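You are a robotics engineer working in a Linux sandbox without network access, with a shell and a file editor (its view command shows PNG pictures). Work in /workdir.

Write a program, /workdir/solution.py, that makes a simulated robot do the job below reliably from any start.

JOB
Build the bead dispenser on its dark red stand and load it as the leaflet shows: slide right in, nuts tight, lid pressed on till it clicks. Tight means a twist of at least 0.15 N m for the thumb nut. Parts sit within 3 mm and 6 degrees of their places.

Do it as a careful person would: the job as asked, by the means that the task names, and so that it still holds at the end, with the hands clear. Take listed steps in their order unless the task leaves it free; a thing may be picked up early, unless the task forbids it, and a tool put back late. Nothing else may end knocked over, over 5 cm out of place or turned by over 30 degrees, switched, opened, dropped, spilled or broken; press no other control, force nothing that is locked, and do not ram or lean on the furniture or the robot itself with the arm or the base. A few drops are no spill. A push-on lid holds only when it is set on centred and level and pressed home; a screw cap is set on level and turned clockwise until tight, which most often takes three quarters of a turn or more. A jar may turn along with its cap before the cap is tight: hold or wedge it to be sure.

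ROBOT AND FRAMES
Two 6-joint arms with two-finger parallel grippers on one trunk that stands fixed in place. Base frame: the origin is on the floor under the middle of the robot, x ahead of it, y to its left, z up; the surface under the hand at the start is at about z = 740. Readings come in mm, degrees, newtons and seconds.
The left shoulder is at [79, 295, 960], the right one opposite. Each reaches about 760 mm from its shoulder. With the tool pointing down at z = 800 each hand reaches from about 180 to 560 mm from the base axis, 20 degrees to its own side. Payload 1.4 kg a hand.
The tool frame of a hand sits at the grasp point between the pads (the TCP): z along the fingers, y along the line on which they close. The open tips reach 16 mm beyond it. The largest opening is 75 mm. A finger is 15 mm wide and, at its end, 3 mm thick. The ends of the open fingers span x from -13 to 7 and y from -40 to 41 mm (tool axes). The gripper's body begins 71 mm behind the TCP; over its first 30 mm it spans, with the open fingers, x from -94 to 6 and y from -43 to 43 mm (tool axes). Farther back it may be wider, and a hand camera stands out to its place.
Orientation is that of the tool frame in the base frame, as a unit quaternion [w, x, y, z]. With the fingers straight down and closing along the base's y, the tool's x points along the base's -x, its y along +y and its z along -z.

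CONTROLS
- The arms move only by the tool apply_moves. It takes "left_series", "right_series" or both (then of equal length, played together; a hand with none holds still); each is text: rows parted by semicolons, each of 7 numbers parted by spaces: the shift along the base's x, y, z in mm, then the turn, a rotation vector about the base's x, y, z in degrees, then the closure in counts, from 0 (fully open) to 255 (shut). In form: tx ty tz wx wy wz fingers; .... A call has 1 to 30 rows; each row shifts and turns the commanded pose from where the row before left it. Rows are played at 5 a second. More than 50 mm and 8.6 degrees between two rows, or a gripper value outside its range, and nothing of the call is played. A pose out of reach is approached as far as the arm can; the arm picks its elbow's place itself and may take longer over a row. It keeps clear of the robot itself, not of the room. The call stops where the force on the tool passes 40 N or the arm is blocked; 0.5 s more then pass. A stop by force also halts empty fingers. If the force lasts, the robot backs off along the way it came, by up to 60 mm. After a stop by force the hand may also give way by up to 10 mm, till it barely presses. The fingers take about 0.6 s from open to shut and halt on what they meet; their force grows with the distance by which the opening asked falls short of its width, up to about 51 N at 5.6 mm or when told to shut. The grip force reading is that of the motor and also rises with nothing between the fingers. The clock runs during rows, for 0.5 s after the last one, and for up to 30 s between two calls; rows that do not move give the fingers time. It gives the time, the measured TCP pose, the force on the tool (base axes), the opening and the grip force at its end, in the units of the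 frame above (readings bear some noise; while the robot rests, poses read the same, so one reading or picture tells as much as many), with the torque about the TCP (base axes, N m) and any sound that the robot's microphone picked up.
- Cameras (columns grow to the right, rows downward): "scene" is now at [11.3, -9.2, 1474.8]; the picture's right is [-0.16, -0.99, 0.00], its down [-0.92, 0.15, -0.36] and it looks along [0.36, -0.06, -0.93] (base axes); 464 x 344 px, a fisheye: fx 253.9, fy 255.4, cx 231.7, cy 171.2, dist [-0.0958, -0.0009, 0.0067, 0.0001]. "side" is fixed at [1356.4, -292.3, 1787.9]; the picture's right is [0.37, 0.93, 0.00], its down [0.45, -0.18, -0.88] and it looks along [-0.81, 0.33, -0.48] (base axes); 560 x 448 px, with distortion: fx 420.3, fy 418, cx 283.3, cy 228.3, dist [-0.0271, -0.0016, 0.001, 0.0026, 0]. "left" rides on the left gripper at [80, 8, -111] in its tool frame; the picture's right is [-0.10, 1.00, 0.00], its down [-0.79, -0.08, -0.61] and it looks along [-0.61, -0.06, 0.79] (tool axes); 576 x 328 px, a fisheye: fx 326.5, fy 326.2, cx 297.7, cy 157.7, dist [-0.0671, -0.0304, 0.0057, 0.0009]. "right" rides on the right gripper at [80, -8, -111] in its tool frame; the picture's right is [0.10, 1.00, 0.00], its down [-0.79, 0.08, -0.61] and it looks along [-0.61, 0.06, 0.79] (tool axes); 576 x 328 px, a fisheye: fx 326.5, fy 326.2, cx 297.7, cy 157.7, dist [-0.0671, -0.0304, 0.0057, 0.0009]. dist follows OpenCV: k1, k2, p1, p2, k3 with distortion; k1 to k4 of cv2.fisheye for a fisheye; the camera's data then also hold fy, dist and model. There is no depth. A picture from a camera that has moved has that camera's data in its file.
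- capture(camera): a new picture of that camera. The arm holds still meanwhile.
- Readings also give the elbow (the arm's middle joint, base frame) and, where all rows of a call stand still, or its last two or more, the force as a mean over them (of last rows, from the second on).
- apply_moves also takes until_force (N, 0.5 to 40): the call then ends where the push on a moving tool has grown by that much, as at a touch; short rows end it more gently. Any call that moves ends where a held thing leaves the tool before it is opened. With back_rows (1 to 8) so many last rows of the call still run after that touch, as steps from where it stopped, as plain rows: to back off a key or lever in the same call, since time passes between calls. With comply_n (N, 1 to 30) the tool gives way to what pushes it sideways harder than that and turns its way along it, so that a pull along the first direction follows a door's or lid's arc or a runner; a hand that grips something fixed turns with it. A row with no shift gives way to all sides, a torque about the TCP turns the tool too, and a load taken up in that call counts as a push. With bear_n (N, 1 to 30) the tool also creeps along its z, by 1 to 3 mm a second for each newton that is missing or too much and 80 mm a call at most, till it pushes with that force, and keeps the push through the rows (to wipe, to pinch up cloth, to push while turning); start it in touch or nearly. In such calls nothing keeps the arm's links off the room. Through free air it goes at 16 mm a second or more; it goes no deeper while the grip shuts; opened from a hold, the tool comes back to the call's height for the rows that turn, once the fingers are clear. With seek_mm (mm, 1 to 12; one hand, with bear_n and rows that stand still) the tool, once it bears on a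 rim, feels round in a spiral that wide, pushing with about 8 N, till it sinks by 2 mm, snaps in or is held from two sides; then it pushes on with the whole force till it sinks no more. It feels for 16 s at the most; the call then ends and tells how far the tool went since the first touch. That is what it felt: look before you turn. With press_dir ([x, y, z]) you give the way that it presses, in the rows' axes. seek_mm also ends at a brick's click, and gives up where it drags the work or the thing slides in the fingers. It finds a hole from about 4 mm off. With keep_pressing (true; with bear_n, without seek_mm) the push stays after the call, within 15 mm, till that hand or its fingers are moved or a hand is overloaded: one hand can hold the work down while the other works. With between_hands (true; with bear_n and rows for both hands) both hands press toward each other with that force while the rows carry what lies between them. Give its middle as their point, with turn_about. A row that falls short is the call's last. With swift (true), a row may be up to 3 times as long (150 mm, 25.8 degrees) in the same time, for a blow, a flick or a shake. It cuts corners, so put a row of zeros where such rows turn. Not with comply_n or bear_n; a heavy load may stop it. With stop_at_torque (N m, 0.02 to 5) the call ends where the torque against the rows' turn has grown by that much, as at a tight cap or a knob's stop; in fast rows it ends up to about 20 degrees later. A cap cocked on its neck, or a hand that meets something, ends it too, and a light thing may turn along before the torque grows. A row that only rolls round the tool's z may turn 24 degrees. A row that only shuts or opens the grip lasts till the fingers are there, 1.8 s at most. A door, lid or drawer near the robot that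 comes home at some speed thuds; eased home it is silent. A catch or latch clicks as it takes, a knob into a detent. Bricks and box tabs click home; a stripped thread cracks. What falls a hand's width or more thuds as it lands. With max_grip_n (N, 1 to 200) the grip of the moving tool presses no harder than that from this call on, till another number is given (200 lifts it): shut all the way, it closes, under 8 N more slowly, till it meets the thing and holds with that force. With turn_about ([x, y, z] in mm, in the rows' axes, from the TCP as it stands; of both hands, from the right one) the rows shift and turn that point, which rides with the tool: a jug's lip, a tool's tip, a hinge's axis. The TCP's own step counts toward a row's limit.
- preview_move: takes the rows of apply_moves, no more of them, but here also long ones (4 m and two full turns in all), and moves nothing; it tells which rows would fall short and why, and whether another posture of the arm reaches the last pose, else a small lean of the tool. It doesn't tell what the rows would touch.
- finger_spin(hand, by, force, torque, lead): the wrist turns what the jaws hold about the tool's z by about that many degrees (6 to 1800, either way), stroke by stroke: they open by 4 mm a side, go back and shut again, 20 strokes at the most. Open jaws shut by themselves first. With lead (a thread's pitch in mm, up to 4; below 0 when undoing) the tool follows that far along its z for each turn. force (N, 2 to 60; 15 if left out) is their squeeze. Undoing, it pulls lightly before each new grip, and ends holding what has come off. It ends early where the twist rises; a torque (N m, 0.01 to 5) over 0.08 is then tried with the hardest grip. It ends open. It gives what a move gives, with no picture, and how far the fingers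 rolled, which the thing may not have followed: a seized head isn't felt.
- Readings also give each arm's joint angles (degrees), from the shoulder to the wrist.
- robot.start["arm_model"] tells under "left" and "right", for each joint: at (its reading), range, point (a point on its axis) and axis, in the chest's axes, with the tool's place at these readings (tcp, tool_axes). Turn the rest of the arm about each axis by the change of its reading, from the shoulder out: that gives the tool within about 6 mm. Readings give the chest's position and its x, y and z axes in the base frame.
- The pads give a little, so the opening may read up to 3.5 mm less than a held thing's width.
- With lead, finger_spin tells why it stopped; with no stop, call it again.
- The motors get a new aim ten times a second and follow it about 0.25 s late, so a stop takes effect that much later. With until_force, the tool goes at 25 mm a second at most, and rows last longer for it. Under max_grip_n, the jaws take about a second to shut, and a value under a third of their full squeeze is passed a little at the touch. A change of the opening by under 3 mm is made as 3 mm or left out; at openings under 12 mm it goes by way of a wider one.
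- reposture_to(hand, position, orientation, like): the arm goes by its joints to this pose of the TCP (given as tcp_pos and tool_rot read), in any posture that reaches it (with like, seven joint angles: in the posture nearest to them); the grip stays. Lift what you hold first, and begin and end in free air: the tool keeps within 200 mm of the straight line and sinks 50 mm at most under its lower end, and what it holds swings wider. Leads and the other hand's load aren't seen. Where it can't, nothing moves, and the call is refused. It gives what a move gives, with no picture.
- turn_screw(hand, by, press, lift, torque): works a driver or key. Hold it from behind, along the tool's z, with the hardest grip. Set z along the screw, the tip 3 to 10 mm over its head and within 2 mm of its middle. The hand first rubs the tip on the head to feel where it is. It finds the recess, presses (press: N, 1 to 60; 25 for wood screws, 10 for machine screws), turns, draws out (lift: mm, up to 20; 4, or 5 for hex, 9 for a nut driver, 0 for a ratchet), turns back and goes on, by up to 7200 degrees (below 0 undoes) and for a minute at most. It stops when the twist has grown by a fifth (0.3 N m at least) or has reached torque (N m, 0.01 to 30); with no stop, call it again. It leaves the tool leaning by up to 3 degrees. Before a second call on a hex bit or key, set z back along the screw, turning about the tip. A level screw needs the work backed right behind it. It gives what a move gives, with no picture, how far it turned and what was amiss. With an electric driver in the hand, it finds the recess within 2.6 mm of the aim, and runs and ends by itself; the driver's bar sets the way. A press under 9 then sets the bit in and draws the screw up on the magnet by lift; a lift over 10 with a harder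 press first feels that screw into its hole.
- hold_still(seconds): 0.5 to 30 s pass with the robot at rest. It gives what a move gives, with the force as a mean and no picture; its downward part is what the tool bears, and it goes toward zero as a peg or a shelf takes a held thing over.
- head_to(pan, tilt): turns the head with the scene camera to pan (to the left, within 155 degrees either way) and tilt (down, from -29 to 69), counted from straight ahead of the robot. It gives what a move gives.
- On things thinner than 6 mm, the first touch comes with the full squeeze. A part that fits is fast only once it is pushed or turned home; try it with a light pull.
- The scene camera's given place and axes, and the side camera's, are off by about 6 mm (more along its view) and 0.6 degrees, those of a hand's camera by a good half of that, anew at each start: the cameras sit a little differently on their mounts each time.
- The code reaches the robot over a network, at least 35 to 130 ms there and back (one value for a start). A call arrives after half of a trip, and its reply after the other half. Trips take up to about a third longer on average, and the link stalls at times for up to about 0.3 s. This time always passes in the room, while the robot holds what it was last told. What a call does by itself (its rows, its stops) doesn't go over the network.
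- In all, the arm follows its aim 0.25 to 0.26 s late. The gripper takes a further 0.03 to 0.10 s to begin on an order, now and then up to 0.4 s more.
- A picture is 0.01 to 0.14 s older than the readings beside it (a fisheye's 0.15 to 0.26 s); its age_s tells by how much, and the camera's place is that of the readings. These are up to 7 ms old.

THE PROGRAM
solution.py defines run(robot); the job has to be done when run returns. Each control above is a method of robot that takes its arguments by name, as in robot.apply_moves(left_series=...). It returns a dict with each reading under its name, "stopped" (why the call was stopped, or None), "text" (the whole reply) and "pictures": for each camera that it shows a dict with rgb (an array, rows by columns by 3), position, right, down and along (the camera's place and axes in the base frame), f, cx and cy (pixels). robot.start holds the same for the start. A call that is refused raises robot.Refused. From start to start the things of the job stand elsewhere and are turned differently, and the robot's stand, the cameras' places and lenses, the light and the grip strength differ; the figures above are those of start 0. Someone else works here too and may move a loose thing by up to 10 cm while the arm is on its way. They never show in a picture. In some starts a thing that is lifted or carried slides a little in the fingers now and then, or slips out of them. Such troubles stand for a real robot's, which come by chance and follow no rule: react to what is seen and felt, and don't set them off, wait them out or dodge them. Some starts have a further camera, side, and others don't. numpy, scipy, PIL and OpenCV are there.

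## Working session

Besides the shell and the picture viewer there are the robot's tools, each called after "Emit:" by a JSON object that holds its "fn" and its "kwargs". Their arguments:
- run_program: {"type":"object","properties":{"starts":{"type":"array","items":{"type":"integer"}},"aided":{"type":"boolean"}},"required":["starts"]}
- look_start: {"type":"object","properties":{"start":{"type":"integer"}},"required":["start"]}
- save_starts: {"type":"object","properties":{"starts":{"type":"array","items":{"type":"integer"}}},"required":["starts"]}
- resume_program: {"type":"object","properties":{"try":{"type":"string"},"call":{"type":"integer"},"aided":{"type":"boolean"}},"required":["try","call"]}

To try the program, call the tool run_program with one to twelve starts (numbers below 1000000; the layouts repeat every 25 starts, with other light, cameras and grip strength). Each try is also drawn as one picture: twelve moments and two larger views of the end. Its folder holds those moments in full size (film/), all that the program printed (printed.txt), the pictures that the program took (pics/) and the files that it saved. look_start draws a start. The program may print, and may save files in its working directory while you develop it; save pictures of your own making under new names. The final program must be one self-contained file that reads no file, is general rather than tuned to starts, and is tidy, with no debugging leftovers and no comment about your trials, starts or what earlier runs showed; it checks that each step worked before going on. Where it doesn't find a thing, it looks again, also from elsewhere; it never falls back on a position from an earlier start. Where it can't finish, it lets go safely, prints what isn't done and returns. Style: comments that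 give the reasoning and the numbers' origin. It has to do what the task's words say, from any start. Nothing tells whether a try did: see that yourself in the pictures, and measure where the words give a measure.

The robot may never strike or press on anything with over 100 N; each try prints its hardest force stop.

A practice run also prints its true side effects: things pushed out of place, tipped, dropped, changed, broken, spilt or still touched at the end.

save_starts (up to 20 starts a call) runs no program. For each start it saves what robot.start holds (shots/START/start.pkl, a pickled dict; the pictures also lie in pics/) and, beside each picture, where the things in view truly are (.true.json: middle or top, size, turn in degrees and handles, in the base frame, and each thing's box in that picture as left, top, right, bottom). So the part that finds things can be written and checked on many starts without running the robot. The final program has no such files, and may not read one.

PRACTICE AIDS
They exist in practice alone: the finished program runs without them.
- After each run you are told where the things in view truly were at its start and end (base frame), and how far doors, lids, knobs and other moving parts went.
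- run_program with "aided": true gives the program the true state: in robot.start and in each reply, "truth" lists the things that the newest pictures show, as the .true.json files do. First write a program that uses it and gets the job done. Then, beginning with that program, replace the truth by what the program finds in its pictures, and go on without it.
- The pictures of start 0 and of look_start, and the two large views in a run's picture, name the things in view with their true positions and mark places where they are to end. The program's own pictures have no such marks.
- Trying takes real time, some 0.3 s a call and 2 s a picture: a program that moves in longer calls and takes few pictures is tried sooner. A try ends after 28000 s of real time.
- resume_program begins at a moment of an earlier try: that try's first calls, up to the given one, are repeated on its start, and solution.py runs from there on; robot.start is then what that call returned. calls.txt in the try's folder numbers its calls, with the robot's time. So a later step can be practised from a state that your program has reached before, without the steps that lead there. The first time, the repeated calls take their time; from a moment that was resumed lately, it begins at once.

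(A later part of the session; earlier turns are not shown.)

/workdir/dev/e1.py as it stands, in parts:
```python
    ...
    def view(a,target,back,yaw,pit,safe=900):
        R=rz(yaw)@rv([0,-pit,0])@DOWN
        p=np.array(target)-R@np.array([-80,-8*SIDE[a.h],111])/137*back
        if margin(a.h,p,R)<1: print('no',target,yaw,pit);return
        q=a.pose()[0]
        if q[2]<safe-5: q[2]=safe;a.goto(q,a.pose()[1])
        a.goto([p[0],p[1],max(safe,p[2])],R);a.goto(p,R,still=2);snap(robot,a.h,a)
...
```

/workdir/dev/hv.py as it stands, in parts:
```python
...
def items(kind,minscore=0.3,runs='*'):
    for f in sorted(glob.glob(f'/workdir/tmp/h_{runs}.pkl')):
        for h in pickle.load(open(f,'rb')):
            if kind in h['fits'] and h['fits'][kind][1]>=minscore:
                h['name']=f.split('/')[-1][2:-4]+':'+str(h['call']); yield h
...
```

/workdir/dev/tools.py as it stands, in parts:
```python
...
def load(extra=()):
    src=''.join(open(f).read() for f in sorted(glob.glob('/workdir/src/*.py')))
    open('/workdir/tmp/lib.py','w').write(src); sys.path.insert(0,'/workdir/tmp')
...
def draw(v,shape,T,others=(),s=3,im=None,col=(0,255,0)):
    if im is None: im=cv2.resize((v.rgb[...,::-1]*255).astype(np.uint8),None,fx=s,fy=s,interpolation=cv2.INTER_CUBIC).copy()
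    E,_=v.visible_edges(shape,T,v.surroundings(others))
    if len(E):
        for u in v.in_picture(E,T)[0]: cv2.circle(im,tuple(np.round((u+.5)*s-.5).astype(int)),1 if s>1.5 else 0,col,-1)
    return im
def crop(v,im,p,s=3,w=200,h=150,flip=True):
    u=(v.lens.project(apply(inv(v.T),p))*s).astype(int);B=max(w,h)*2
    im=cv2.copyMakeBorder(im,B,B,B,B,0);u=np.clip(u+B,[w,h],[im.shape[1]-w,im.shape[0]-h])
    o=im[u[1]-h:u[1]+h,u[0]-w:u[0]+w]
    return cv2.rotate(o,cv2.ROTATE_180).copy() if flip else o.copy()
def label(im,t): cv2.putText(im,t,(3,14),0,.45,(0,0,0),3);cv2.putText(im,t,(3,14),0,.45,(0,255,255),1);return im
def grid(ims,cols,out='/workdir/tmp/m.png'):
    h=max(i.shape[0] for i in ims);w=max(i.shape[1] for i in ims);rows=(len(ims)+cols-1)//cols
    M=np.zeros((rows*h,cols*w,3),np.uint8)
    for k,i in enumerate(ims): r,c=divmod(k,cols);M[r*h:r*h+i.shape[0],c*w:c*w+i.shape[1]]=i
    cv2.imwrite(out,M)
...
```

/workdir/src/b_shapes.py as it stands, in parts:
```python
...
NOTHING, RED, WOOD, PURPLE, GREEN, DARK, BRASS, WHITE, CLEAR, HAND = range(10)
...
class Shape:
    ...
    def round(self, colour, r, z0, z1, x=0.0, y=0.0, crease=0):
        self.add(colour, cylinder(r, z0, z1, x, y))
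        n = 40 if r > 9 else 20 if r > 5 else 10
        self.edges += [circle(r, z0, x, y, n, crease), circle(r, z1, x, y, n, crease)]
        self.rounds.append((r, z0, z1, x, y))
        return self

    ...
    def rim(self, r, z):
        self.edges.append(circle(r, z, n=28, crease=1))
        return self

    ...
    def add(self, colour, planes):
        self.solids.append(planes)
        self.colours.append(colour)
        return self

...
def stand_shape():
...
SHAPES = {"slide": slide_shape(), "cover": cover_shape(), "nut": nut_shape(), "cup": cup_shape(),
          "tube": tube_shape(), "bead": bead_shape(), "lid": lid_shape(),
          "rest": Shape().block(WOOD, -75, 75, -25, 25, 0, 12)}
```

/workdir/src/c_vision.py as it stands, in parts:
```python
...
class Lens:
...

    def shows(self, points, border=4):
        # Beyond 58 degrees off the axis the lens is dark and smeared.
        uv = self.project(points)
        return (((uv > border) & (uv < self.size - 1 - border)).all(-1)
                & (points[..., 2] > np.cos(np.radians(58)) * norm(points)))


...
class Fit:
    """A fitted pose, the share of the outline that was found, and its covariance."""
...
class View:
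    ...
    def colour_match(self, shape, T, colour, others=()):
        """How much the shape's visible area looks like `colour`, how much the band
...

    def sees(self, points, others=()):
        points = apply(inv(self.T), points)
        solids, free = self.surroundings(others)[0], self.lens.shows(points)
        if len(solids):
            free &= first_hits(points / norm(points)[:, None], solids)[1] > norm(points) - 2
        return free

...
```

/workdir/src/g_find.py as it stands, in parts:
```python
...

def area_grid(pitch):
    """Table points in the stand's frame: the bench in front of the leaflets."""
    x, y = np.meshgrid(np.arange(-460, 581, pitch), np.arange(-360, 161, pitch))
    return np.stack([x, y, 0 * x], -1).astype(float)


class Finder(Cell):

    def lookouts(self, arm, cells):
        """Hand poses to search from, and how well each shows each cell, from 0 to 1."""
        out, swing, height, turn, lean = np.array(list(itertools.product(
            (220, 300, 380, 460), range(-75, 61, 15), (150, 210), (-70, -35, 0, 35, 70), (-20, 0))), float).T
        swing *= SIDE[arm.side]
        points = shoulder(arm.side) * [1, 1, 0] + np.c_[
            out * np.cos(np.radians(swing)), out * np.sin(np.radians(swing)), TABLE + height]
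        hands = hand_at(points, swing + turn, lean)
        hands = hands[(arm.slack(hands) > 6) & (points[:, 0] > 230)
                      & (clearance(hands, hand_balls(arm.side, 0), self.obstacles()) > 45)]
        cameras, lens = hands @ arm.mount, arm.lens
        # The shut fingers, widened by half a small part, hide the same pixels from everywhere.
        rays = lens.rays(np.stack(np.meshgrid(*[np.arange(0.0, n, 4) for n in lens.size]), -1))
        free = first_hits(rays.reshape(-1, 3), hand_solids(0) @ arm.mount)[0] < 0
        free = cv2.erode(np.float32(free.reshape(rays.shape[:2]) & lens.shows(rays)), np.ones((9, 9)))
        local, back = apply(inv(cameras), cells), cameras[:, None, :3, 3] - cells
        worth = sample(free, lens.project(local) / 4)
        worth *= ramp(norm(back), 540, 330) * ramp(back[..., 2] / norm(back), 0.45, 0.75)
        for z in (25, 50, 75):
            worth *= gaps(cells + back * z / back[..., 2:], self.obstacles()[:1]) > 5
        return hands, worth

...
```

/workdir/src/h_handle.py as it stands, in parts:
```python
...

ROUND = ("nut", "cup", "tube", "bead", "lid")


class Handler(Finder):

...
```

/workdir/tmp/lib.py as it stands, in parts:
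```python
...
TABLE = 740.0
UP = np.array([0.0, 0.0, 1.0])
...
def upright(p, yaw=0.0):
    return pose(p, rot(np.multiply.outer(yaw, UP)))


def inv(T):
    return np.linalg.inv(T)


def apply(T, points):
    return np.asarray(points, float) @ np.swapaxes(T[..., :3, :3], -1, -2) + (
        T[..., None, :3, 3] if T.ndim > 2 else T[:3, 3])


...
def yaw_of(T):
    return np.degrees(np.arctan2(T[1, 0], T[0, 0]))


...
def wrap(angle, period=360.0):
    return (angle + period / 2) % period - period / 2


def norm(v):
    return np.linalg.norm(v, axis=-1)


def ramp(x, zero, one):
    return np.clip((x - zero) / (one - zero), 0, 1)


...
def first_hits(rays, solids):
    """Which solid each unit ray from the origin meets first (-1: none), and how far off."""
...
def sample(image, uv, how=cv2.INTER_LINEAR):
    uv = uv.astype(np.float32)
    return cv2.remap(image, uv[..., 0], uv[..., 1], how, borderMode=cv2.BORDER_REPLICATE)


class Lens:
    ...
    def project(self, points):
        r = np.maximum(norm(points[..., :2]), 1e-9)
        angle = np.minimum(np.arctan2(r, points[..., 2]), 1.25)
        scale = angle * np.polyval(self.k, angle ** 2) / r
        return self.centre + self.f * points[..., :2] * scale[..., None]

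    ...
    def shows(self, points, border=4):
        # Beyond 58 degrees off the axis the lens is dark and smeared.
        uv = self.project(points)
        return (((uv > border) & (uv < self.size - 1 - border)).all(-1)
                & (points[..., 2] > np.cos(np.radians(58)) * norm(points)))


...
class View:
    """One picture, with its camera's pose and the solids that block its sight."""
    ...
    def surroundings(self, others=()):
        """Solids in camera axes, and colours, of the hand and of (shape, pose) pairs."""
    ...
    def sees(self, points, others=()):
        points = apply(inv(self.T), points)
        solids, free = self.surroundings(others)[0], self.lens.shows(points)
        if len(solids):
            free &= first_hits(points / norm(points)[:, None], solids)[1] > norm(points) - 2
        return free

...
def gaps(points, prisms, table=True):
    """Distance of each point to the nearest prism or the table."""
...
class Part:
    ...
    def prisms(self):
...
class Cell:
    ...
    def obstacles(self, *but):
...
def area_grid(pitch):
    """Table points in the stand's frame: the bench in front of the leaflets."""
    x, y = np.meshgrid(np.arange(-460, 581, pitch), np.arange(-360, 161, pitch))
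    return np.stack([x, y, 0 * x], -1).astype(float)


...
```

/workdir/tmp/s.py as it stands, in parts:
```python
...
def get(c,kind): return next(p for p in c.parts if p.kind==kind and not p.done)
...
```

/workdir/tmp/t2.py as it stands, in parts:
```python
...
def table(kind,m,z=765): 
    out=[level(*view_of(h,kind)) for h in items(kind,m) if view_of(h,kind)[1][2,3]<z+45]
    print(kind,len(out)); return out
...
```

```bash
cd /workdir && cat runs/012_start0/out.txt | cut -c1-200; cat > dev/sv.py <<'E'
from tools import *
KIND={'dispenser slide':'slide','dispenser cover':'cover','dispenser tube':'tube','catch cup':'cup','gumball bead':'bead','thumb nut':'nut','dispenser lid':'lid','bead rest':'rest'}
def unpack(p): return dict(p,rgb=cv2.imdecode(np.frombuffer(p['rgb'],np.uint8),1))
def survey(run):
    d=pickle.load(open(run+'/survey.pkl','rb')); things={}
    for v in d['views']:
        for t in v['truth']: things[(t['name'],tuple(t['centre']))]=t
    return d['stand'],[View(unpack(v['picture']),v['T'],v['hand'],v['opening']) for v in d['views']],list(things.values())
if __name__=='__main__':
    ims=[]
    for r in sys.argv[3:]:
        r,ks=r.split(':'); S,V,_=survey('runs/'+r)
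        for k in ks.split(','): s=float(sys.argv[1]); ims.append(label(cv2.rotate(cv2.resize((V[int(k)].rgb[...,::-1]*255).astype(np.uint8),None,fx=s,fy=s),cv2.ROTATE_180).copy(),r+':'+k))
    grid(ims,int(sys.argv[2]))
E
python3 dev/sv.py 0.8 4 012_start0:0,1,2,3,4,5,6,7 012_start2:0,2 012_start3:0,2 012_start4:0,2 012_start5:0,2 012_start8:0,2 012_start9:0,2
```

```text
stand [518.72  77.84 740.  ] -89.93294163760947 0.5265067067754076
left True mount [ 0.96  2.09 -3.24 -0.07 -0.    0.02] off [-0.15  0.32  0.06  2.19 -0.38  1.43 21.33  0.86  0.95]
right True mount [-1.    0.21  0.25  0.1  -0.01 -0.05] off [-1.39  0.62  0.38  4.55  0.7   0.93 25.74  3.06 -1.53]
0 left [326.83  31.82 890.39] 0.0 0 [0. 0. 0. 0. 0. 0.] 0.43950701000000025
1 left [439.11 300.3  889.59] 0.99 22 [-3.65  1.36 -3.27  0.41  0.5  -0.24] 0.5089527500000002
2 right [457.78 -70.69 892.73] 0.75 129 [-2.43 -0.65 -0.8   0.39  0.4   0.22] 0.6804471800000003
3 right [ 346.76 -220.85  892.05] 0.0 0 [0. 0. 0. 0. 0. 0.] 0.7359569599999998
4 left [440.47 300.98 891.95] 0.84 199 [-0.76  1.44 -2.26  0.37 -0.02 -0.06] 0.8881254699999999
5 right [ 422.79 -199.63  889.44] 0.8 51 [-4.76 -0.83 -4.06 -0.45  0.46  0.46] 1.0259594699999997
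6 left [272.12 243.61 892.54] 0.0 0 [0. 0. 0. 0. 0. 0.] 1.1124895899999996
7 left [517.51 297.6  891.12] 0.78 206 [ 0.49  1.07 -0.25  0.01 -0.09 -0.07] 1.2322720400000002
```

View /workdir/tmp/m.png

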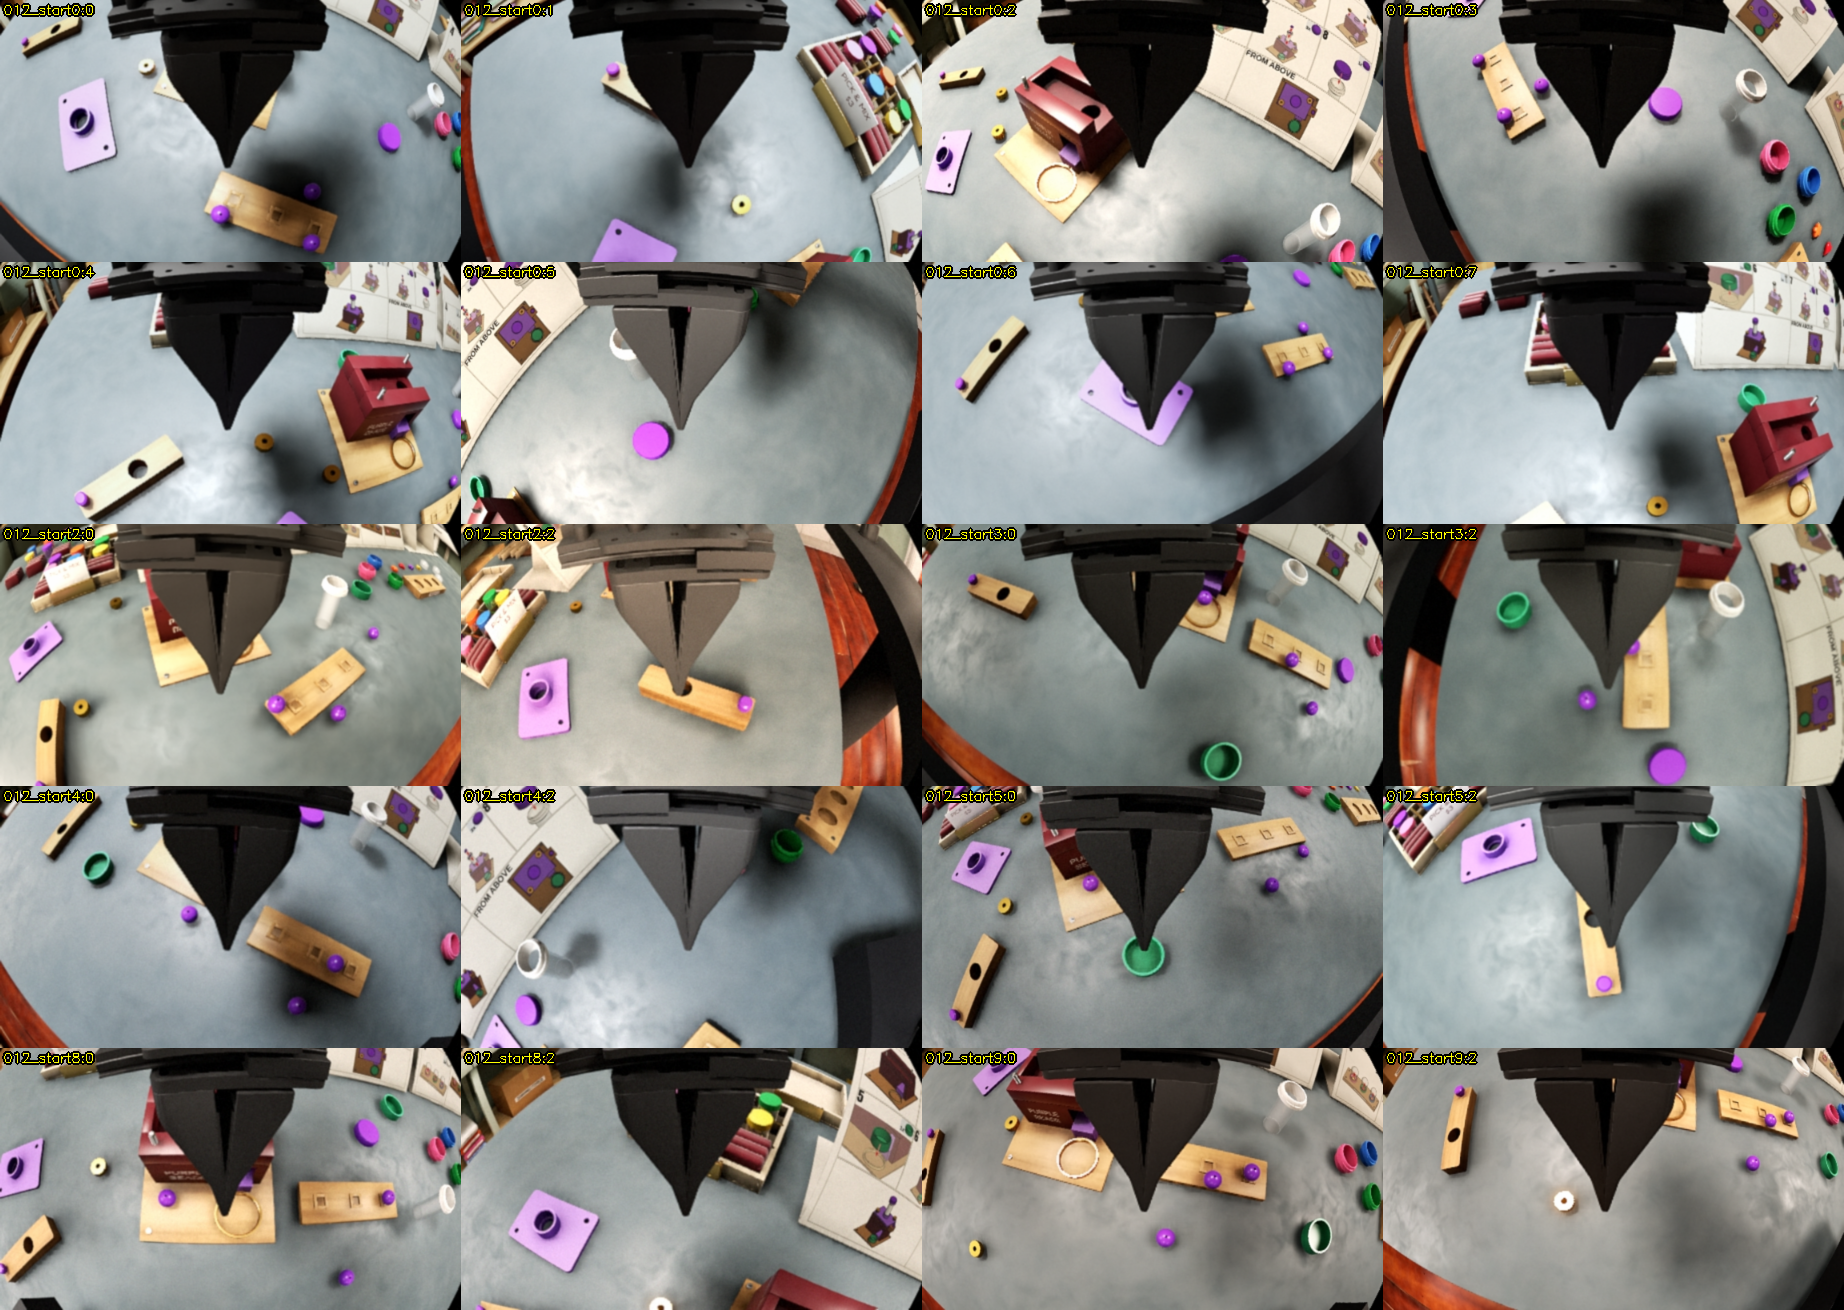

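```bash
cd /workdir && cat > tmp/det.py <<'E'
import sys; sys.path.insert(0,'/workdir/dev')
from sv import *
import types
# level of the top, half length, half width, corner radius, colour, number
TOPS = {"cover": (6, 54, 36, 4, PURPLE), "slide": (19, 67, 17, 0, WOOD), "rest": (11, 75, 25, 0, WOOD),
        "tube": (78, 0, 0, 19, WHITE), "cup": (16, 0, 0, 22, GREEN), "lid": (10, 0, 0, 21, PURPLE),
        "bead": (14, 0, 0, 10.5, PURPLE), "nut": (12, 0, 0, 11, BRASS)}
def hits(view,others):
    solids,colours=view.surroundings(others)
    rays=view.lens.rays(np.stack(np.meshgrid(*[np.arange(0.0,n,4) for n in view.lens.size]),-1))
    c=np.array(colours+[NOTHING])[first_hits(rays.reshape(-1,3),solids)[0]].reshape(rays.shape[:2])
    return np.where(view.lens.shows(rays,1),c,HAND)
def hints(view,S,kind,known,n=4):
    level,a,b,corner,colour=TOPS[kind]; pitch=4 if a else 2
    grid=apply(S,area_grid(pitch)+level*UP); local=apply(inv(view.T),grid); uv=view.lens.project(local)
    free=cv2.erode(np.float32(~np.isin(known,(HAND,RED,colour))),np.ones((2,2)))
    free=sample(free,uv/4)*view.lens.shows(local)*(norm(local)<600)
    blur=lambda im: cv2.GaussianBlur(im,(0,0),0.3*pitch)
    image=sample(blur(view.mixed),uv); look=np.float32(sample(blur(view.looks[colour]),uv)*free)
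    g=(cv2.Sobel(image,-1,1,0)+1j*cv2.Sobel(image,-1,0,1))/8
    g=(g*g).sum(-1)/(0.7*image[...,0]+0.15)**2
    g=g/(np.abs(g)+1e-9)*ramp(np.sqrt(np.abs(g)),0.01,0.06)*free
    k=np.arange(-int((a+corner+14)/pitch),int((a+corner+14)/pitch)+1)*pitch
    pts=np.stack([*np.meshgrid(k,k),0*np.add.outer(k,k)],-1)
    yaws=np.arange(0,180,10) if a else [0]; R=[]
    corr=lambda im,ker: cv2.filter2D(np.float32(im),-1,np.float32(ker),borderType=cv2.BORDER_CONSTANT)
    for yaw in yaws:
        d=gaps(pts,[(0,0,yaw,a,b,corner,999)],table=False)
        gy,gx=np.gradient(d); rim=np.exp(-0.5*(d/pitch)**2); ker=rim*np.exp(2j*np.arctan2(gy,gx))/rim.sum()
        inside,band=d<0,(d>2)&(d<10)
        R.append(corr(g.real,ker.real)+corr(g.imag,ker.imag)+(0 if colour in (WHITE,BRASS) else corr(look,inside/inside.sum()-0.7*band/band.sum())))
    R=np.array(R); best=R.max(0); out=[]
    for _ in range(n):
        i=np.unravel_index(best.argmax(),best.shape)
        out.append((best[i],grid[i],yaw_of(S)+yaws[R[(slice(None),*i)].argmax()]))
        best[norm(grid-grid[i])<b+corner+4]=0
    return out
if __name__=='__main__':
  rows=[]
  for run in sorted(glob.glob('runs/012_*')):
    S,V,things=survey(run); t0=time.time(); H={}
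    for j,v in enumerate(V):
        known=hits(v,[(stand_shape(),S)])
        for kind in TOPS: H[j,kind]=hints(v,S,kind,known,6)
    # offset true->mine
    d=[p[:2]-t['centre'][:2] for t in things if KIND.get(t['name'])=='lid' for (j,k),L in H.items() if k=='lid' for r,p,y in L[:1] if norm(p[:2]-t['centre'][:2])<35]
    off=np.median(d,0); print(run,'off',off,round(time.time()-t0,1))
    for t in things:
        k=KIND.get(t['name'])
        if not k: continue
        s=''
        for j,v in enumerate(V):
            c=np.array(t['centre'])+[*off,0]; vis=v.sees(np.array([c+[0,0,t['size'][2]/2]]),[(stand_shape(),S)])[0]
            m=[(n,r) for n,(r,p,y) in enumerate(H[j,k]) if norm(p[:2]-c[:2])<14]
            s+=f' {m[0][0]}:{m[0][1]:.2f}' if m else ('   MISS' if vis and norm(c-v.T[:3,3])<550 else '      .')
        if k in ('nut','tube') or 'MISS' in s: print(f'  {k:6}',s)
E
python3 tmp/det.py
```

```text
runs/012_start0 off [ 6.02 -0.23] 8.0
  tube    2:0.68      . 1:0.66      .      .      .      .      .
  cup          . 0:0.56      .      . 1:0.45   MISS      . 0:1.34
  bead    1:1.86      .      . 0:1.64      .      .   MISS      .
  nut          . 0:0.89 0:0.90      . 1:0.89      .      . 0:0.91
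  nut          .      . 1:0.89      . 0:0.90      .      .      .
  rest    0:1.35      .      .   MISS      .      . 0:1.37      .
runs/012_start14 off [-6.61 -6.2 ] 8.0
  tube         .      .      .      . 2:0.62      .      . 1:0.64
  bead    1:1.71      .   MISS 0:1.70      .      .      . 1:1.67
  nut     3:0.82      .      .      .      .      .      .      .
  nut     4:0.78      .      .      .      .      .      .      .
runs/012_start2 off [-3.38 11.11] 8.0
  tube         . 2:0.76      .      . 0:0.63      .      . 1:0.86
  bead    2:1.58 0:1.89      . 0:1.89   MISS      .      . 0:1.71
  nut     2:0.96      .      .      .      . 2:0.80      .      .
  nut     5:0.79      .      .      .      . 0:0.93      .      .
runs/012_start3 off [-7.05  2.28] 8.3
  tube         .      . 5:0.40   MISS 2:0.75      .      .      .
  bead    5:0.77      .      . 0:1.14 2:1.23      .      .   MISS
  nut          .      .      . 1:0.81      . 1:0.70      . 0:0.92
  nut          . 1:0.95      . 0:0.94      . 0:0.71      .      .
runs/012_start4 off [11.02 -1.68] 7.9
  tube         .      . 2:0.58      .      .      . 5:0.54      .
  nut          . 2:0.79      .      .      .      .      . 4:0.77
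  nut          . 1:0.93      .      .      .      .      . 1:0.90
runs/012_start5 off [ 5.56 -6.03] 8.0
  tube         . 5:0.59      .      . 3:0.51 1:0.59      .      .
  bead      MISS 0:1.50      .      .      . 0:1.74 0:1.70      .
  nut     1:0.94      .      .      . 1:0.94      .      .      .
  nut          .      .      .      . 2:0.93 1:0.88      .      .
runs/012_start8 off [-1.67  4.49] 8.4
  slide   0:1.38   MISS      .      . 0:1.55      .      .      .
  tube      MISS 3:0.62      .      .      .      .      . 2:0.71
  nut          . 1:0.87      . 5:0.46      .      .      .      .
  nut     3:0.89      .      .      .      .      . 3:0.34      .
runs/012_start9 off [4.34 0.01] 8.1
  tube         .      .      . 1:0.81   MISS 4:0.58      .      .
  bead    1:1.77 4:0.85      .      .   MISS      .      .      .
  nut     0:0.93      . 2:0.85      .      .      . 1:0.89 0:0.85
  nut     1:0.93      .      .      . 0:0.86      .      . 1:0.72
```

```bash
cd /workdir && python3 - <<'E'
p='/workdir/src/g_find.py'; s=open(p).read()
s=s.replace('''class Finder(Cell):
''','''# What each kind shows from above, in the order of search, large before small:
# how many there are, the height of the top, its half length, half width and
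# corner radius, and its colour. The wooden rest matters as the beads' support.
TOPS = {"cover": (1, 6, 54, 36, 4, PURPLE), "slide": (1, 19, 67, 17, 0, WOOD),
        "rest": (1, 11, 75, 25, 0, WOOD), "lid": (1, 10, 0, 0, 21, PURPLE),
        "cup": (1, 16, 0, 0, 22, GREEN), "bead": (3, 12, 0, 0, 10.5, PURPLE),
        "nut": (2, 12, 0, 0, 11, BRASS), "tube": (1, 78, 0, 0, 19, WHITE)}


def correlate(image, kernel):
    return cv2.filter2D(np.float32(image), -1, np.float32(kernel), borderType=cv2.BORDER_CONSTANT)


def hints(view, stand, kind, others):
    """The places and yaws at which a view looks most like the top of this kind.

    The picture is mapped onto the level of that top, where it has its true
    outline, and is matched by the direction of its edges and by colour.
    """
    _, level, a, b, corner, colour = TOPS[kind]
    pitch = 4 if a else 2
    grid = apply(stand, area_grid(pitch) + level * UP)
    local = apply(inv(view.T), grid)
    uv = view.lens.project(local)
    free = ~np.isin(view.expected(others), (HAND, RED, colour))
    free = sample(cv2.erode(np.float32(free), np.ones((2, 2))), uv / 4) * view.lens.shows(local) * (norm(local) < 600)

    def mapped(image):
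        return sample(cv2.GaussianBlur(image, (0, 0), 0.3 * pitch), uv)

    # Squaring the gradient as a complex number drops its sign and keeps its direction.
    image = mapped(view.mixed)
    slope = (cv2.Sobel(image, -1, 1, 0) + 1j * cv2.Sobel(image, -1, 0, 1)) / 8
    slope = (slope * slope).sum(-1) / (0.7 * image[..., 0] + 0.15) ** 2
    slope *= ramp(np.abs(slope) ** 0.5, 0.01, 0.06) * free / (np.abs(slope) + 1e-9)
    # Brass and clear plastic mirror anything, but aren't purple, green or red.
    plain = colour in (BRASS, WHITE)
    look = -mapped(view.looks[PURPLE] + view.looks[GREEN] + view.looks[RED]) if plain else mapped(view.looks[colour]) * free
    steps = pitch * np.arange(-int((a + corner + 14) / pitch), int((a + corner + 14) / pitch) + 1)
    patch = np.stack([*np.meshgrid(steps, steps), 0 * np.outer(steps, steps)], -1)
    yaws, merits = np.arange(0, 180 if a else 1, 10), []
    for yaw in yaws:
        out = gaps(patch, [(0, 0, yaw, a, b, corner, 999)], table=False)
        rim, inside, band = np.exp(-0.5 * (out / pitch) ** 2), out < 0, (out > 2) & (out < 10)
        rim = rim / rim.sum() * np.exp(2j * np.arctan2(*np.gradient(out)))
        merits.append(correlate(slope.real, rim.real) + correlate(slope.imag, rim.imag)
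                      + correlate(look, inside / inside.sum() - (0 if plain else 0.7) * band / band.sum()))
    best, found = np.max(merits, 0), []
    while len(found) < 5 and best.max() > (0.4 if plain else 0.65):
        i, j = np.unravel_index(best.argmax(), best.shape)
        found.append((grid[i, j], yaw_of(stand) + yaws[np.argmax([m[i, j] for m in merits])]))
        best[norm(grid - grid[i, j]) < b + corner + 4] = 0
    return found


class Finder(Cell):
''')
s+='''
    def resting(self, view, kind, point, yaw):
        """The pose of a part whose top shows at `point`: on the rest, the board or the table."""
        ray = (point - view.T[:3, 3]) / (point[2] - view.T[2, 3])
        supports = [p.prisms()[0] for p in self.parts if p.kind == "rest"] + self.obstacles()[1:2]
        for support in supports:
            p = point + ray * (support[6] - TABLE)
            if gaps(p * [1, 1, 0], [support], table=False) < 0:
                return upright([p[0], p[1], support[6]], yaw)
        return upright([point[0], point[1], TABLE], yaw)

    def likeness(self, view, kind, T, others):
        """Fits a part near T. Gives the fit, how like the part it is and how much the view counts."""
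        shape, colour = SHAPES[kind], TOPS[kind][5]
        distance = norm(T[:3, 3] - view.T[:3, 3])
        if distance > 600 or not view.lens.shows(apply(inv(view.T), T[:3, 3] + TOPS[kind][1] * UP), -20):
            return Fit(T), 0.0, 0.0
        fit = view.fit(shape, T, [4, 4, 1, 0.2, 0.2, 0.01 if kind in ROUND else 5], others, 5.5)
        inside, outside, share = view.colour_match(shape, fit.T, colour, others)
        fit.info = (inside, outside, share)
        like = fit.score if colour in (BRASS, WHITE) else fit.score * ramp(inside - 0.5 * outside, 0, 0.5)
        return fit, like, ramp(share, 0.3, 0.9) * ramp(distance, 620, 350) * (fit.count >= 15)
'''
s=s.replace('''def area_grid''','''ROUND = ("nut", "cup", "tube", "bead", "lid")


def area_grid''')
open(p,'w').write(s)
p='/workdir/src/h_handle.py'; s=open(p).read()
s=s.replace('''ROUND = ("nut", "cup", "tube", "bead", "lid")


''','')
open(p,'w').write(s)
p='/workdir/src/c_vision.py'; s=open(p).read()
s=s.replace('''    def sees(self''','''    def expected(self, others):
        """The colour that known things give every fourth pixel; HAND also beyond the lens's rim."""
        solids, colours = self.surroundings(others)
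        rays = self.lens.coarse_rays()
        hit = np.array([first_hits(row, solids)[0] for row in rays])
        return np.where(self.lens.shows(rays, 1), np.array(colours + [NOTHING])[hit], HAND)

    def sees(self''')
s=s.replace('''    def shows(self''','''    def coarse_rays(self):
        return self.rays(np.stack(np.meshgrid(*[np.arange(0.0, n, 4) for n in self.size]), -1))

    def shows(self''')
open(p,'w').write(s)
p='/workdir/src/g_find.py'; s=open(p).read()
s=s.replace('rays = lens.rays(np.stack(np.meshgrid(*[np.arange(0.0, n, 4) for n in lens.size]), -1))','rays = lens.coarse_rays()')
open(p,'w').write(s)
E
cat > tmp/det.py <<'E'
import sys; sys.path.insert(0,'/workdir/dev')
from sv import *
import types
st=pickle.load(open('/workdir/shots/0/start.pkl','rb'))
for run in sys.argv[1:]:
    S,V,things=survey(run); t0=time.time(); c=Handler(types.SimpleNamespace(start=st)); c.stand=S; print(run); off=None
    for kind in TOPS:
        others=c.others()+[(c.stand_shape,S)]; C=[]
        for v in V:
            for p,yaw in hints(v,S,kind,others):
                for y in ((yaw,yaw+180) if kind=='slide' else (yaw,)):
                    T=c.resting(v,kind,p,y); f,l,w=c.likeness(v,kind,T,others)
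                    if l>.3 and w>0: C.append((l*(w+.5),f.T))
        C.sort(key=lambda e:-e[0]); U=[]
        for _,T in C:
            if all(norm(T[:2,3]-u[:2,3])>12 for u in U): U.append(T)
        out=[]
        for T in U[:TOPS[kind][0]+5]:
            L=[c.likeness(v,kind,T,others) for v in V]; r=sum(l*w for f,l,w in L)/(sum(w for f,l,w in L)+.3)
            out.append((r,T,L))
        out.sort(key=lambda e:-e[0])
        for n,(r,T,L) in enumerate(out[:TOPS[kind][0]+1]):
            t=min(things,key=lambda t:norm(T[:2,3]-t['centre'][:2])+(0 if KIND.get(t['name'])==kind else 12)); d=T[:2,3]-t['centre'][:2]
            ok=KIND.get(t['name'])==kind and norm(d)<22
            if not ok and r>.3 or ok and r<.6: print(f"  {kind:5} {r:.2f} {'ok ' if ok else 'BAD '+t['name']} {d.round()} z{T[2,3]-t['foot_top_z'][0]:.0f}",' '.join(f"{f.score:.2f}/{f.info[0]:.1f}/{f.info[1]:.1f}/w{w:.1f}" for f,l,w in L if w>0))
            if n<TOPS[kind][0] and r>.35: c.parts.append(Part(kind,T))
    print('  ',len(c.parts),'parts',round(time.time()-t0,1),'s')
E
python3 tmp/det.py runs/012_*
```

```text
runs/012_start0
  cover 0.42 ok  [10. -2.] z1 0.69/0.3/0.0/w1.0 1.00/1.0/0.0/w0.2 0.65/0.3/0.0/w0.7 0.84/0.5/0.0/w0.1
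  slide 0.41 ok  [12. -1.] z0 0.89/0.8/0.0/w0.1 0.76/0.2/0.0/w1.0 0.95/0.6/0.0/w0.3
  rest  0.53 ok  [  5. -15.] z-1 0.58/0.8/0.0/w1.0 0.63/0.6/0.0/w0.9 0.58/0.8/0.0/w0.7
  cup   0.56 ok  [14. -3.] z-0 0.87/1.0/0.0/w0.1 0.61/0.9/0.0/w0.6 0.71/1.0/0.0/w0.7
  cup   0.40 BAD capsule cup [10. -6.] z-0 0.80/0.9/0.1/w0.1 0.49/1.0/0.0/w0.9
  nut   0.39 BAD puffy flower charm [2. 5.] z0 0.55/0.6/0.1/w0.7
  tube  0.48 ok  [14. -2.] z0 0.48/0.0/0.0/w0.6 0.63/0.0/0.0/w1.0
   11 parts 17.9 s
runs/012_start14
  slide 0.58 BAD dispenser slide [-12. -35.] z1 0.52/0.7/0.0/w0.8 0.84/0.9/0.1/w0.9 0.60/1.0/0.2/w0.2
  rest  0.50 ok  [-4. -6.] z-1 0.57/0.7/0.0/w0.8 1.00/0.6/0.0/w0.2 0.63/0.5/0.0/w1.0 0.75/0.3/0.0/w1.0
  rest  0.34 BAD bead rest [ -2. -34.] z-0 0.39/0.6/0.1/w0.7 0.83/0.5/0.1/w0.1 0.52/0.4/0.1/w0.9 0.22/0.5/0.0/w0.2 0.55/0.3/0.0/w1.0
  cup   0.57 ok  [-5. -5.] z-1 0.93/0.9/0.0/w0.2 0.46/0.9/0.0/w0.8 0.78/0.9/0.0/w0.9
  cup   0.42 BAD capsule cup [-5. -7.] z-0 0.50/0.9/0.0/w1.0 0.57/1.0/0.0/w0.3
  bead  0.49 ok  [-9. -5.] z4 0.44/0.9/0.1/w0.4 0.66/0.9/0.1/w1.0
  nut   0.55 ok  [-6. -1.] z0 0.71/0.3/0.1/w1.0
  nut   0.35 ok  [-5. -3.] z0 0.45/0.2/0.2/w1.0
  tube  0.40 ok  [-6. -6.] z-0 0.54/0.0/0.0/w0.3 0.47/0.0/0.0/w1.0 0.42/0.0/0.0/w1.0
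   10 parts 16.0 s
runs/012_start2
  slide 0.41 BAD dispenser slide [27.  4.] z0 0.51/0.8/0.1/w1.0 0.27/0.8/0.1/w0.8 0.50/1.0/0.3/w0.0 0.54/0.8/0.1/w1.0
  rest  0.42 BAD bead rest [-9. 21.] z-0 0.40/0.8/0.0/w1.0 0.53/0.9/0.1/w0.6 0.53/0.8/0.0/w0.8
  cup   0.41 BAD capsule cup [11.  4.] z-0 0.53/1.0/0.0/w1.0
  nut   0.42 BAD puffy flower charm [ 8. 13.] z-0 0.56/0.7/0.1/w0.9
  tube  0.50 ok  [-1.  7.] z0 0.58/0.0/0.0/w1.0 0.33/0.0/0.0/w0.4 0.63/0.0/0.0/w1.0
  tube  0.17 ok  [-7. 20.] z-1 0.13/0.0/0.0/w1.0 0.56/0.0/0.0/w0.4 0.09/0.0/0.0/w1.0
   11 parts 17.6 s
runs/012_start3
  slide 0.55 BAD dispenser slide [ -1. -26.] z0 0.90/1.0/0.1/w0.7 0.42/0.7/0.1/w0.7 0.23/0.6/0.0/w0.1 0.60/0.9/0.1/w1.0
  rest  0.39 BAD bead rest [-3. 34.] z-0 0.31/0.6/0.1/w0.9 0.68/1.0/0.3/w0.2 0.79/0.6/0.0/w0.4 0.40/0.8/0.1/w1.0 0.37/0.8/0.2/w0.9
  cup   0.57 ok  [-7.  5.] z1 0.82/1.0/0.1/w1.0 0.75/1.0/0.1/w1.0 0.37/0.2/0.0/w1.0 0.77/0.9/0.0/w0.9
  cup   0.50 BAD capsule cup [-3. -1.] z-0 0.56/0.9/0.0/w0.7 0.60/1.0/0.0/w1.0
  nut   0.45 BAD puffy flower charm [-11.   3.] z0 0.66/0.4/0.0/w0.2 0.56/0.6/0.1/w0.9
  tube  0.42 ok  [-3.  4.] z0 0.35/0.0/0.0/w0.1 0.62/0.0/0.0/w0.3 0.49/0.0/0.0/w1.0
   11 parts 19.6 s
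runs/012_start4
  cover 0.47 ok  [13.  2.] z0 0.69/0.6/0.2/w0.1 0.70/0.7/0.0/w0.6
  slide 0.43 BAD dispenser slide [-10.  20.] z0 0.31/0.6/0.0/w0.2 0.50/0.5/0.0/w1.0 0.20/0.3/0.0/w0.3 0.79/0.7/0.1/w0.5
  rest  0.43 BAD bead rest [35. 23.] z1 0.40/0.9/0.1/w0.7 0.45/0.6/0.0/w0.4 0.56/0.7/0.1/w0.9 0.88/0.6/0.1/w0.3 0.63/0.6/0.0/w0.0 0.35/0.8/0.1/w1.0
  cup   0.47 BAD capsule cup [ 22. -17.] z-0 0.57/1.0/0.1/w0.6 0.55/1.0/0.1/w1.0
  nut   0.60 ok  [13. -2.] z0 0.71/0.2/0.0/w1.0 0.66/0.1/0.0/w1.0
  nut   0.35 BAD dispenser slide [-35.  49.] z1 0.47/0.7/0.3/w0.1 0.58/0.9/0.3/w0.4
  tube  0.50 ok  [17. -4.] z-0 0.55/0.0/0.0/w1.0 0.61/0.0/0.0/w1.0
  tube  0.32 BAD gumball bead [ 36. -46.] z3 0.78/0.0/0.0/w1.0 0.15/0.0/0.0/w1.0 0.22/0.0/0.0/w0.4 0.15/0.0/0.0/w1.0
   11 parts 19.4 s
runs/012_start5
  slide 0.47 BAD dispenser slide [ 31. -31.] z0 0.45/0.7/0.1/w0.9 0.54/0.8/0.1/w1.0 0.57/0.8/0.0/w0.9
  rest  0.47 BAD bead rest [ 7. 22.] z-1 0.38/0.8/0.1/w1.0 0.79/1.0/0.1/w0.7
  cup   0.49 BAD capsule cup [ 15. -11.] z-0 0.55/0.9/0.0/w0.9 0.62/0.9/0.0/w0.7
  nut   0.42 BAD puffy flower charm [ 8. -0.] z-0 0.59/0.5/0.1/w0.7 0.46/0.6/0.1/w0.2
  tube  0.48 ok  [ 9. -7.] z0 0.63/0.0/0.0/w0.5 0.47/0.0/0.0/w0.8 0.58/0.0/0.0/w0.8
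  tube  0.33 BAD gumball bead [-13. -91.] z-1 0.23/0.0/0.0/w1.0 0.51/0.0/0.0/w1.0
   11 parts 17.4 s
runs/012_start8
  slide 0.47 BAD dispenser slide [36.  3.] z1 0.54/0.7/0.1/w0.9 0.57/0.5/0.0/w0.1 0.55/0.8/0.1/w1.0
  rest  0.51 BAD bead rest [-22.  27.] z-0 0.40/0.8/0.1/w1.0 0.66/0.7/0.1/w1.0 0.64/0.8/0.0/w1.0 0.34/0.9/0.1/w0.1
  cup   0.45 BAD capsule cup [4. 1.] z-0 0.47/0.9/0.1/w0.2 0.55/0.9/0.0/w0.1 0.61/0.9/0.0/w0.0 0.62/1.0/0.0/w0.7
  nut   0.42 ok  [-3.  8.] z-0 0.22/0.2/0.1/w1.0 0.82/1.0/0.1/w0.8
  tube  0.46 ok  [0. 6.] z-0 0.54/0.0/0.0/w0.7 0.52/0.0/0.0/w0.7 0.48/0.0/0.0/w0.2 0.50/0.0/0.0/w1.0
   11 parts 17.2 s
runs/012_start9
  rest  0.53 ok  [1. 0.] z0 0.59/0.8/0.0/w0.5 0.65/0.9/0.0/w1.0 0.54/0.9/0.0/w0.9
  rest  0.36 BAD bead rest [44. 46.] z-0 0.30/0.7/0.1/w1.0 0.30/0.7/0.1/w1.0 0.67/0.7/0.0/w0.7
  cup   0.51 BAD capsule cup [ 2. -8.] z-0 0.57/1.0/0.1/w0.6 0.59/1.0/0.0/w0.9 0.66/1.0/0.1/w0.3
  nut   0.37 BAD puffy flower charm [9. 3.] z-0 0.53/0.5/0.1/w0.7
  tube  0.50 ok  [ 4. -0.] z1 0.55/0.0/0.0/w0.2 0.56/0.0/0.0/w1.0 0.47/0.0/0.0/w0.4 0.62/0.0/0.0/w0.7
   11 parts 19.8 s
```

```bash
cd /workdir && cat > tmp/det2.py <<'E'
import sys; sys.path.insert(0,'/workdir/dev')
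from sv import *
import types
st=pickle.load(open('/workdir/shots/0/start.pkl','rb'))
OFF={0:(10,-2),14:(-6,-5),2:(0,8),3:(-5,3),4:(14,-3),5:(9,-6),8:(0,5),9:(4,0)}
ims=[]
for n,name,kind in [(0,'bead rest','rest'),(0,'dispenser cover','cover'),(0,'dispenser tube','tube'),(14,'thumb nut','nut'),(8,'thumb nut','nut'),(4,'thumb nut','nut'),(3,'puffy flower charm','nut'),(5,'puffy flower charm','nut'),(3,'catch cup','cup'),(14,'gumball bead','bead')]:
    S,V,things=survey(f'runs/012_start{n}'); c=Handler(types.SimpleNamespace(start=st)); c.stand=S; others=[(c.stand_shape,S)]; k=0
    for t in things:
        if t['name']!=name: continue
        T=upright([*np.add(t['centre'][:2],OFF[n]),t['foot_top_z'][0]],t['yaw'])
        for v in V:
            f,l,w=c.likeness(v,kind,T,others)
            if w>.6 and k<3:
                k+=1; s=2 if kind in('rest','cover','tube') else 4
                ims.append(label(crop(v,draw(v,SHAPES[kind],f.T,others,s),f.T[:3,3]+UP*TOPS[kind][1]*.6,s,130,110),f'{n} {f.score:.2f}/{f.count}'))
grid(ims,7)
E
python3 tmp/det2.py
```

```text
(no output)
```

View /workdir/tmp/m.png

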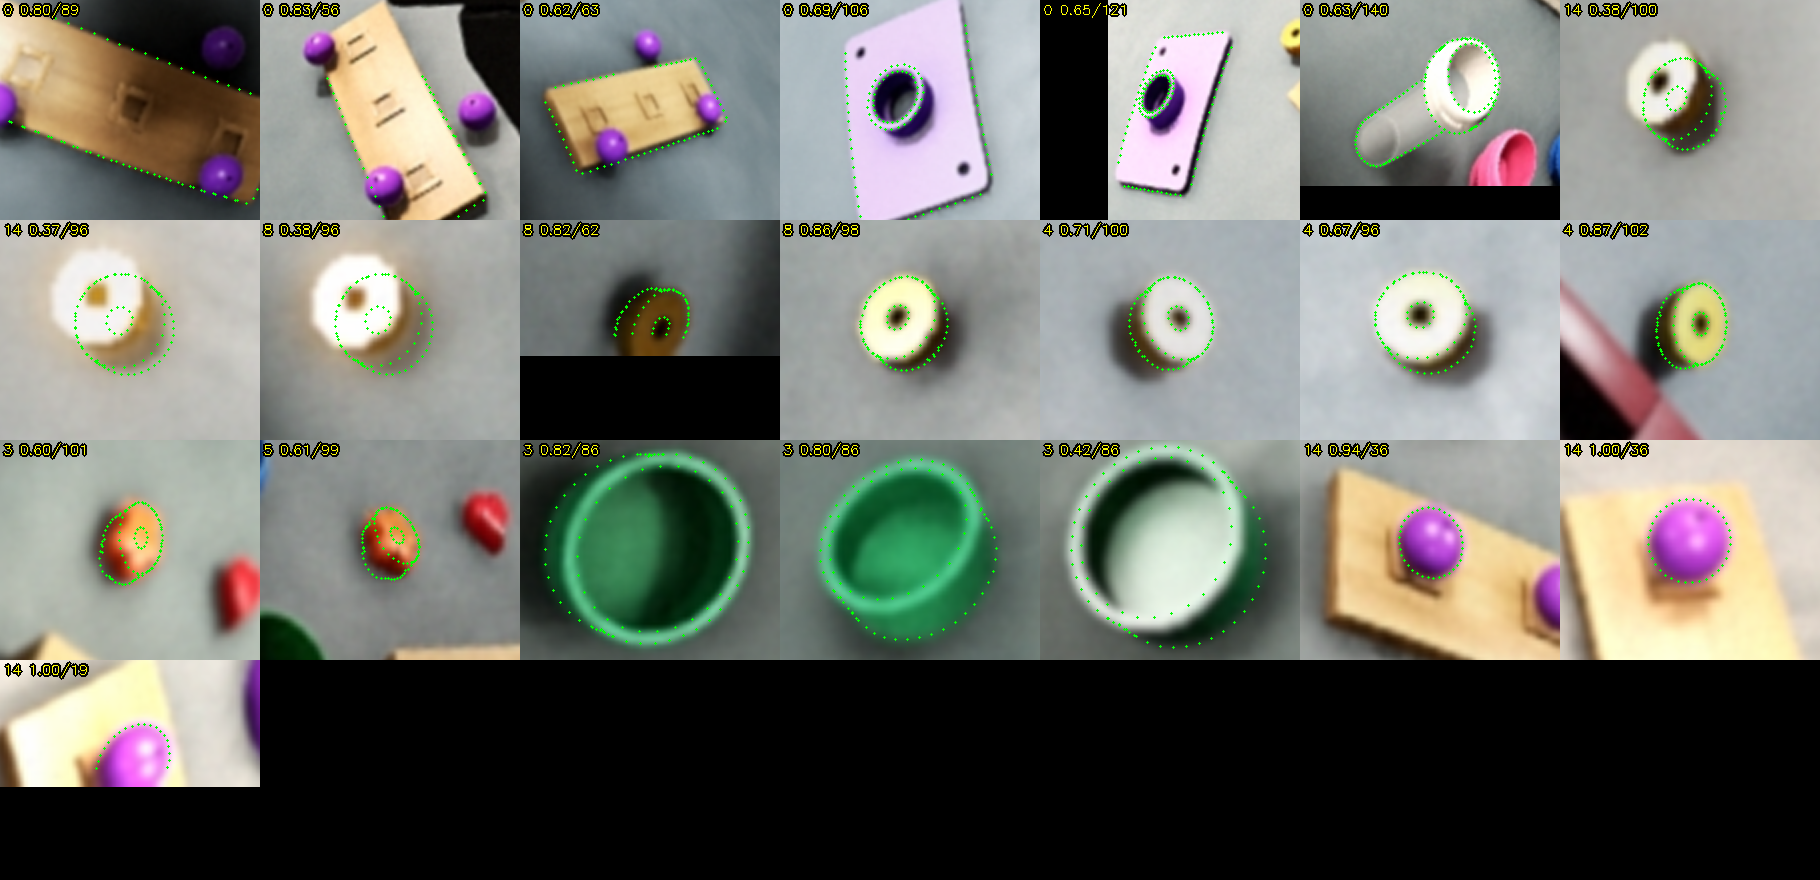

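```bash
cd /workdir && cat > tmp/hue.py <<'E'
import sys; sys.path.insert(0,'/workdir/dev')
from sv import *
res={'catch cup':[], 'capsule cup':[]}
def do(rgb,truth,tag):
    hsv=cv2.cvtColor(rgb.astype(np.float32)/255,cv2.COLOR_RGB2HSV)
    for t in truth:
        if t['name'] in res and 'box' in t:
            l,u,r,b=t['box']; p=hsv[max(u,0):b,max(l,0):r].reshape(-1,3); m=(p[:,0]>100)&(p[:,0]<185)&(p[:,1]*p[:,2]/(p[:,2]+.04)>.4)
            if m.sum()>80 and m.mean()>.15: res[t['name']].append((round(float(np.median(p[m,0]))),tag))
for s in range(20):
    st=pickle.load(open(f'shots/{s}/start.pkl','rb'))
    for k in ('left','right'): do(st['pictures'][k]['rgb'],json.load(open(f'shots/{s}/pics/000_{k}.true.json'))['things'],s)
for f in glob.glob('runs/01[0-2]*/log.pkl'):
    for e in pickle.load(open(f,'rb')):
        if e[0]=='capture' and e[1]['camera']!='scene': do(unpack(e[2]['pictures'][e[1]['camera']])['rgb'],e[2]['truth'],f[5:16])
for k,v in res.items(): v.sort(key=lambda e:e[0]); print(k,len(v),np.percentile([a for a,b in v],[0,1,10,50,90,99,100]),v[:4],v[-4:])
E
python3 tmp/hue.py
```

```text
catch cup 24 [142.   142.   143.   147.5  152.4  155.31 156.  ] [(142, 2), (142, 3), (143, 5), (143, 18)] [(151, 15), (153, 4), (153, 4), (156, 15)]
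capsule cup 21 [126.  126.2 129.  130.  135.  135.  135. ] [(126, 18), (127, 2), (129, 14), (129, 19)] [(134, 13), (135, 1), (135, 7), (135, 13)]
```

```bash
cd /workdir && cat > tmp/t.py <<'E'
import sys; sys.path.insert(0,'/workdir/dev')
from sv import *
for run in sorted(glob.glob('runs/012_*')):
    things={}
    for e in pickle.load(open(run+'/log.pkl','rb')):
        for t in (e[2].get('truth') or []) if isinstance(e[2],dict) else []: things[(t['name'],tuple(t['centre']))]=t
    things=list(things.values())
    # stand from the capsule cups
    S,V,_=survey(run); yaw=round(yaw_of(S)/45)*45; S=upright(S[:3,3],yaw); print(run,S[:2,3],yaw)
    for t in things:
        if t['name'] not in KIND and 'charm' not in t['name'] and 'capsule' not in t['name']: print('   ',t['name'],apply(inv(S),t['centre']).round(),t['size'],wrap(t['yaw']-yaw))
E
python3 tmp/t.py | head -50
```

```text
runs/012_start0 [518.72  77.84] -90
    dispenser leaflet [140. 242. 133.] [420.0, 193.0, 265.0] -1.0
    finished sample tray [-212.  235.   42.] [210.0, 194.0, 83.0] -180.0
    ring cushion [-282.  386.   19.] [61.0, 53.0, 39.0] -177.0
runs/012_start14 [502.79  77.51] -90
    dispenser leaflet [138. 248. 133.] [420.0, 193.0, 265.0] 0.0
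    finished sample tray [-212.  251.   42.] [210.0, 194.0, 83.0] -180.0
runs/012_start2 [601.87  -9.45] -90
    dispenser leaflet [151. 230. 133.] [420.0, 193.0, 265.0] 1.0
    finished sample tray [-199.  252.   42.] [210.0, 194.0, 83.0] -180.0
runs/012_start3 [554.61  33.78] -90
    dispenser leaflet [163. 217. 133.] [420.0, 193.0, 265.0] -2.0
    finished sample tray [-206.  249.   42.] [210.0, 194.0, 83.0] -180.0
runs/012_start4 [ 532.79 -267.16] -135
    dispenser leaflet [141. 245. 133.] [420.0, 193.0, 265.0] 0.0
    finished sample tray [-202.  238.   42.] [210.0, 194.0, 83.0] -180.0
    price sign [168. 386.  51.] [90.0, 3.0, 78.0] -180.0
runs/012_start5 [513.87 -27.13] -90
    dispenser leaflet [138. 231. 133.] [420.0, 193.0, 265.0] -2.0
    finished sample tray [-217.  240.   42.] [210.0, 194.0, 83.0] -180.0
runs/012_start8 [409.77 456.08] -45
    finished sample tray [-208.  242.   42.] [210.0, 194.0, 83.0] -180.0
    dispenser leaflet [169. 237. 133.] [420.0, 193.0, 265.0] 1.0
    ring cushion [-278.  393.   19.] [61.0, 53.0, 39.0] -177.0
    ring cushion [-372.  393.   19.] [61.0, 53.0, 39.0] -180.0
runs/012_start9 [ 560.31 -300.11] -135
    dispenser leaflet [147. 249. 133.] [420.0, 193.0, 265.0] -2.0
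    finished sample tray [-206.  246.   42.] [210.0, 194.0, 83.0] -180.0
```

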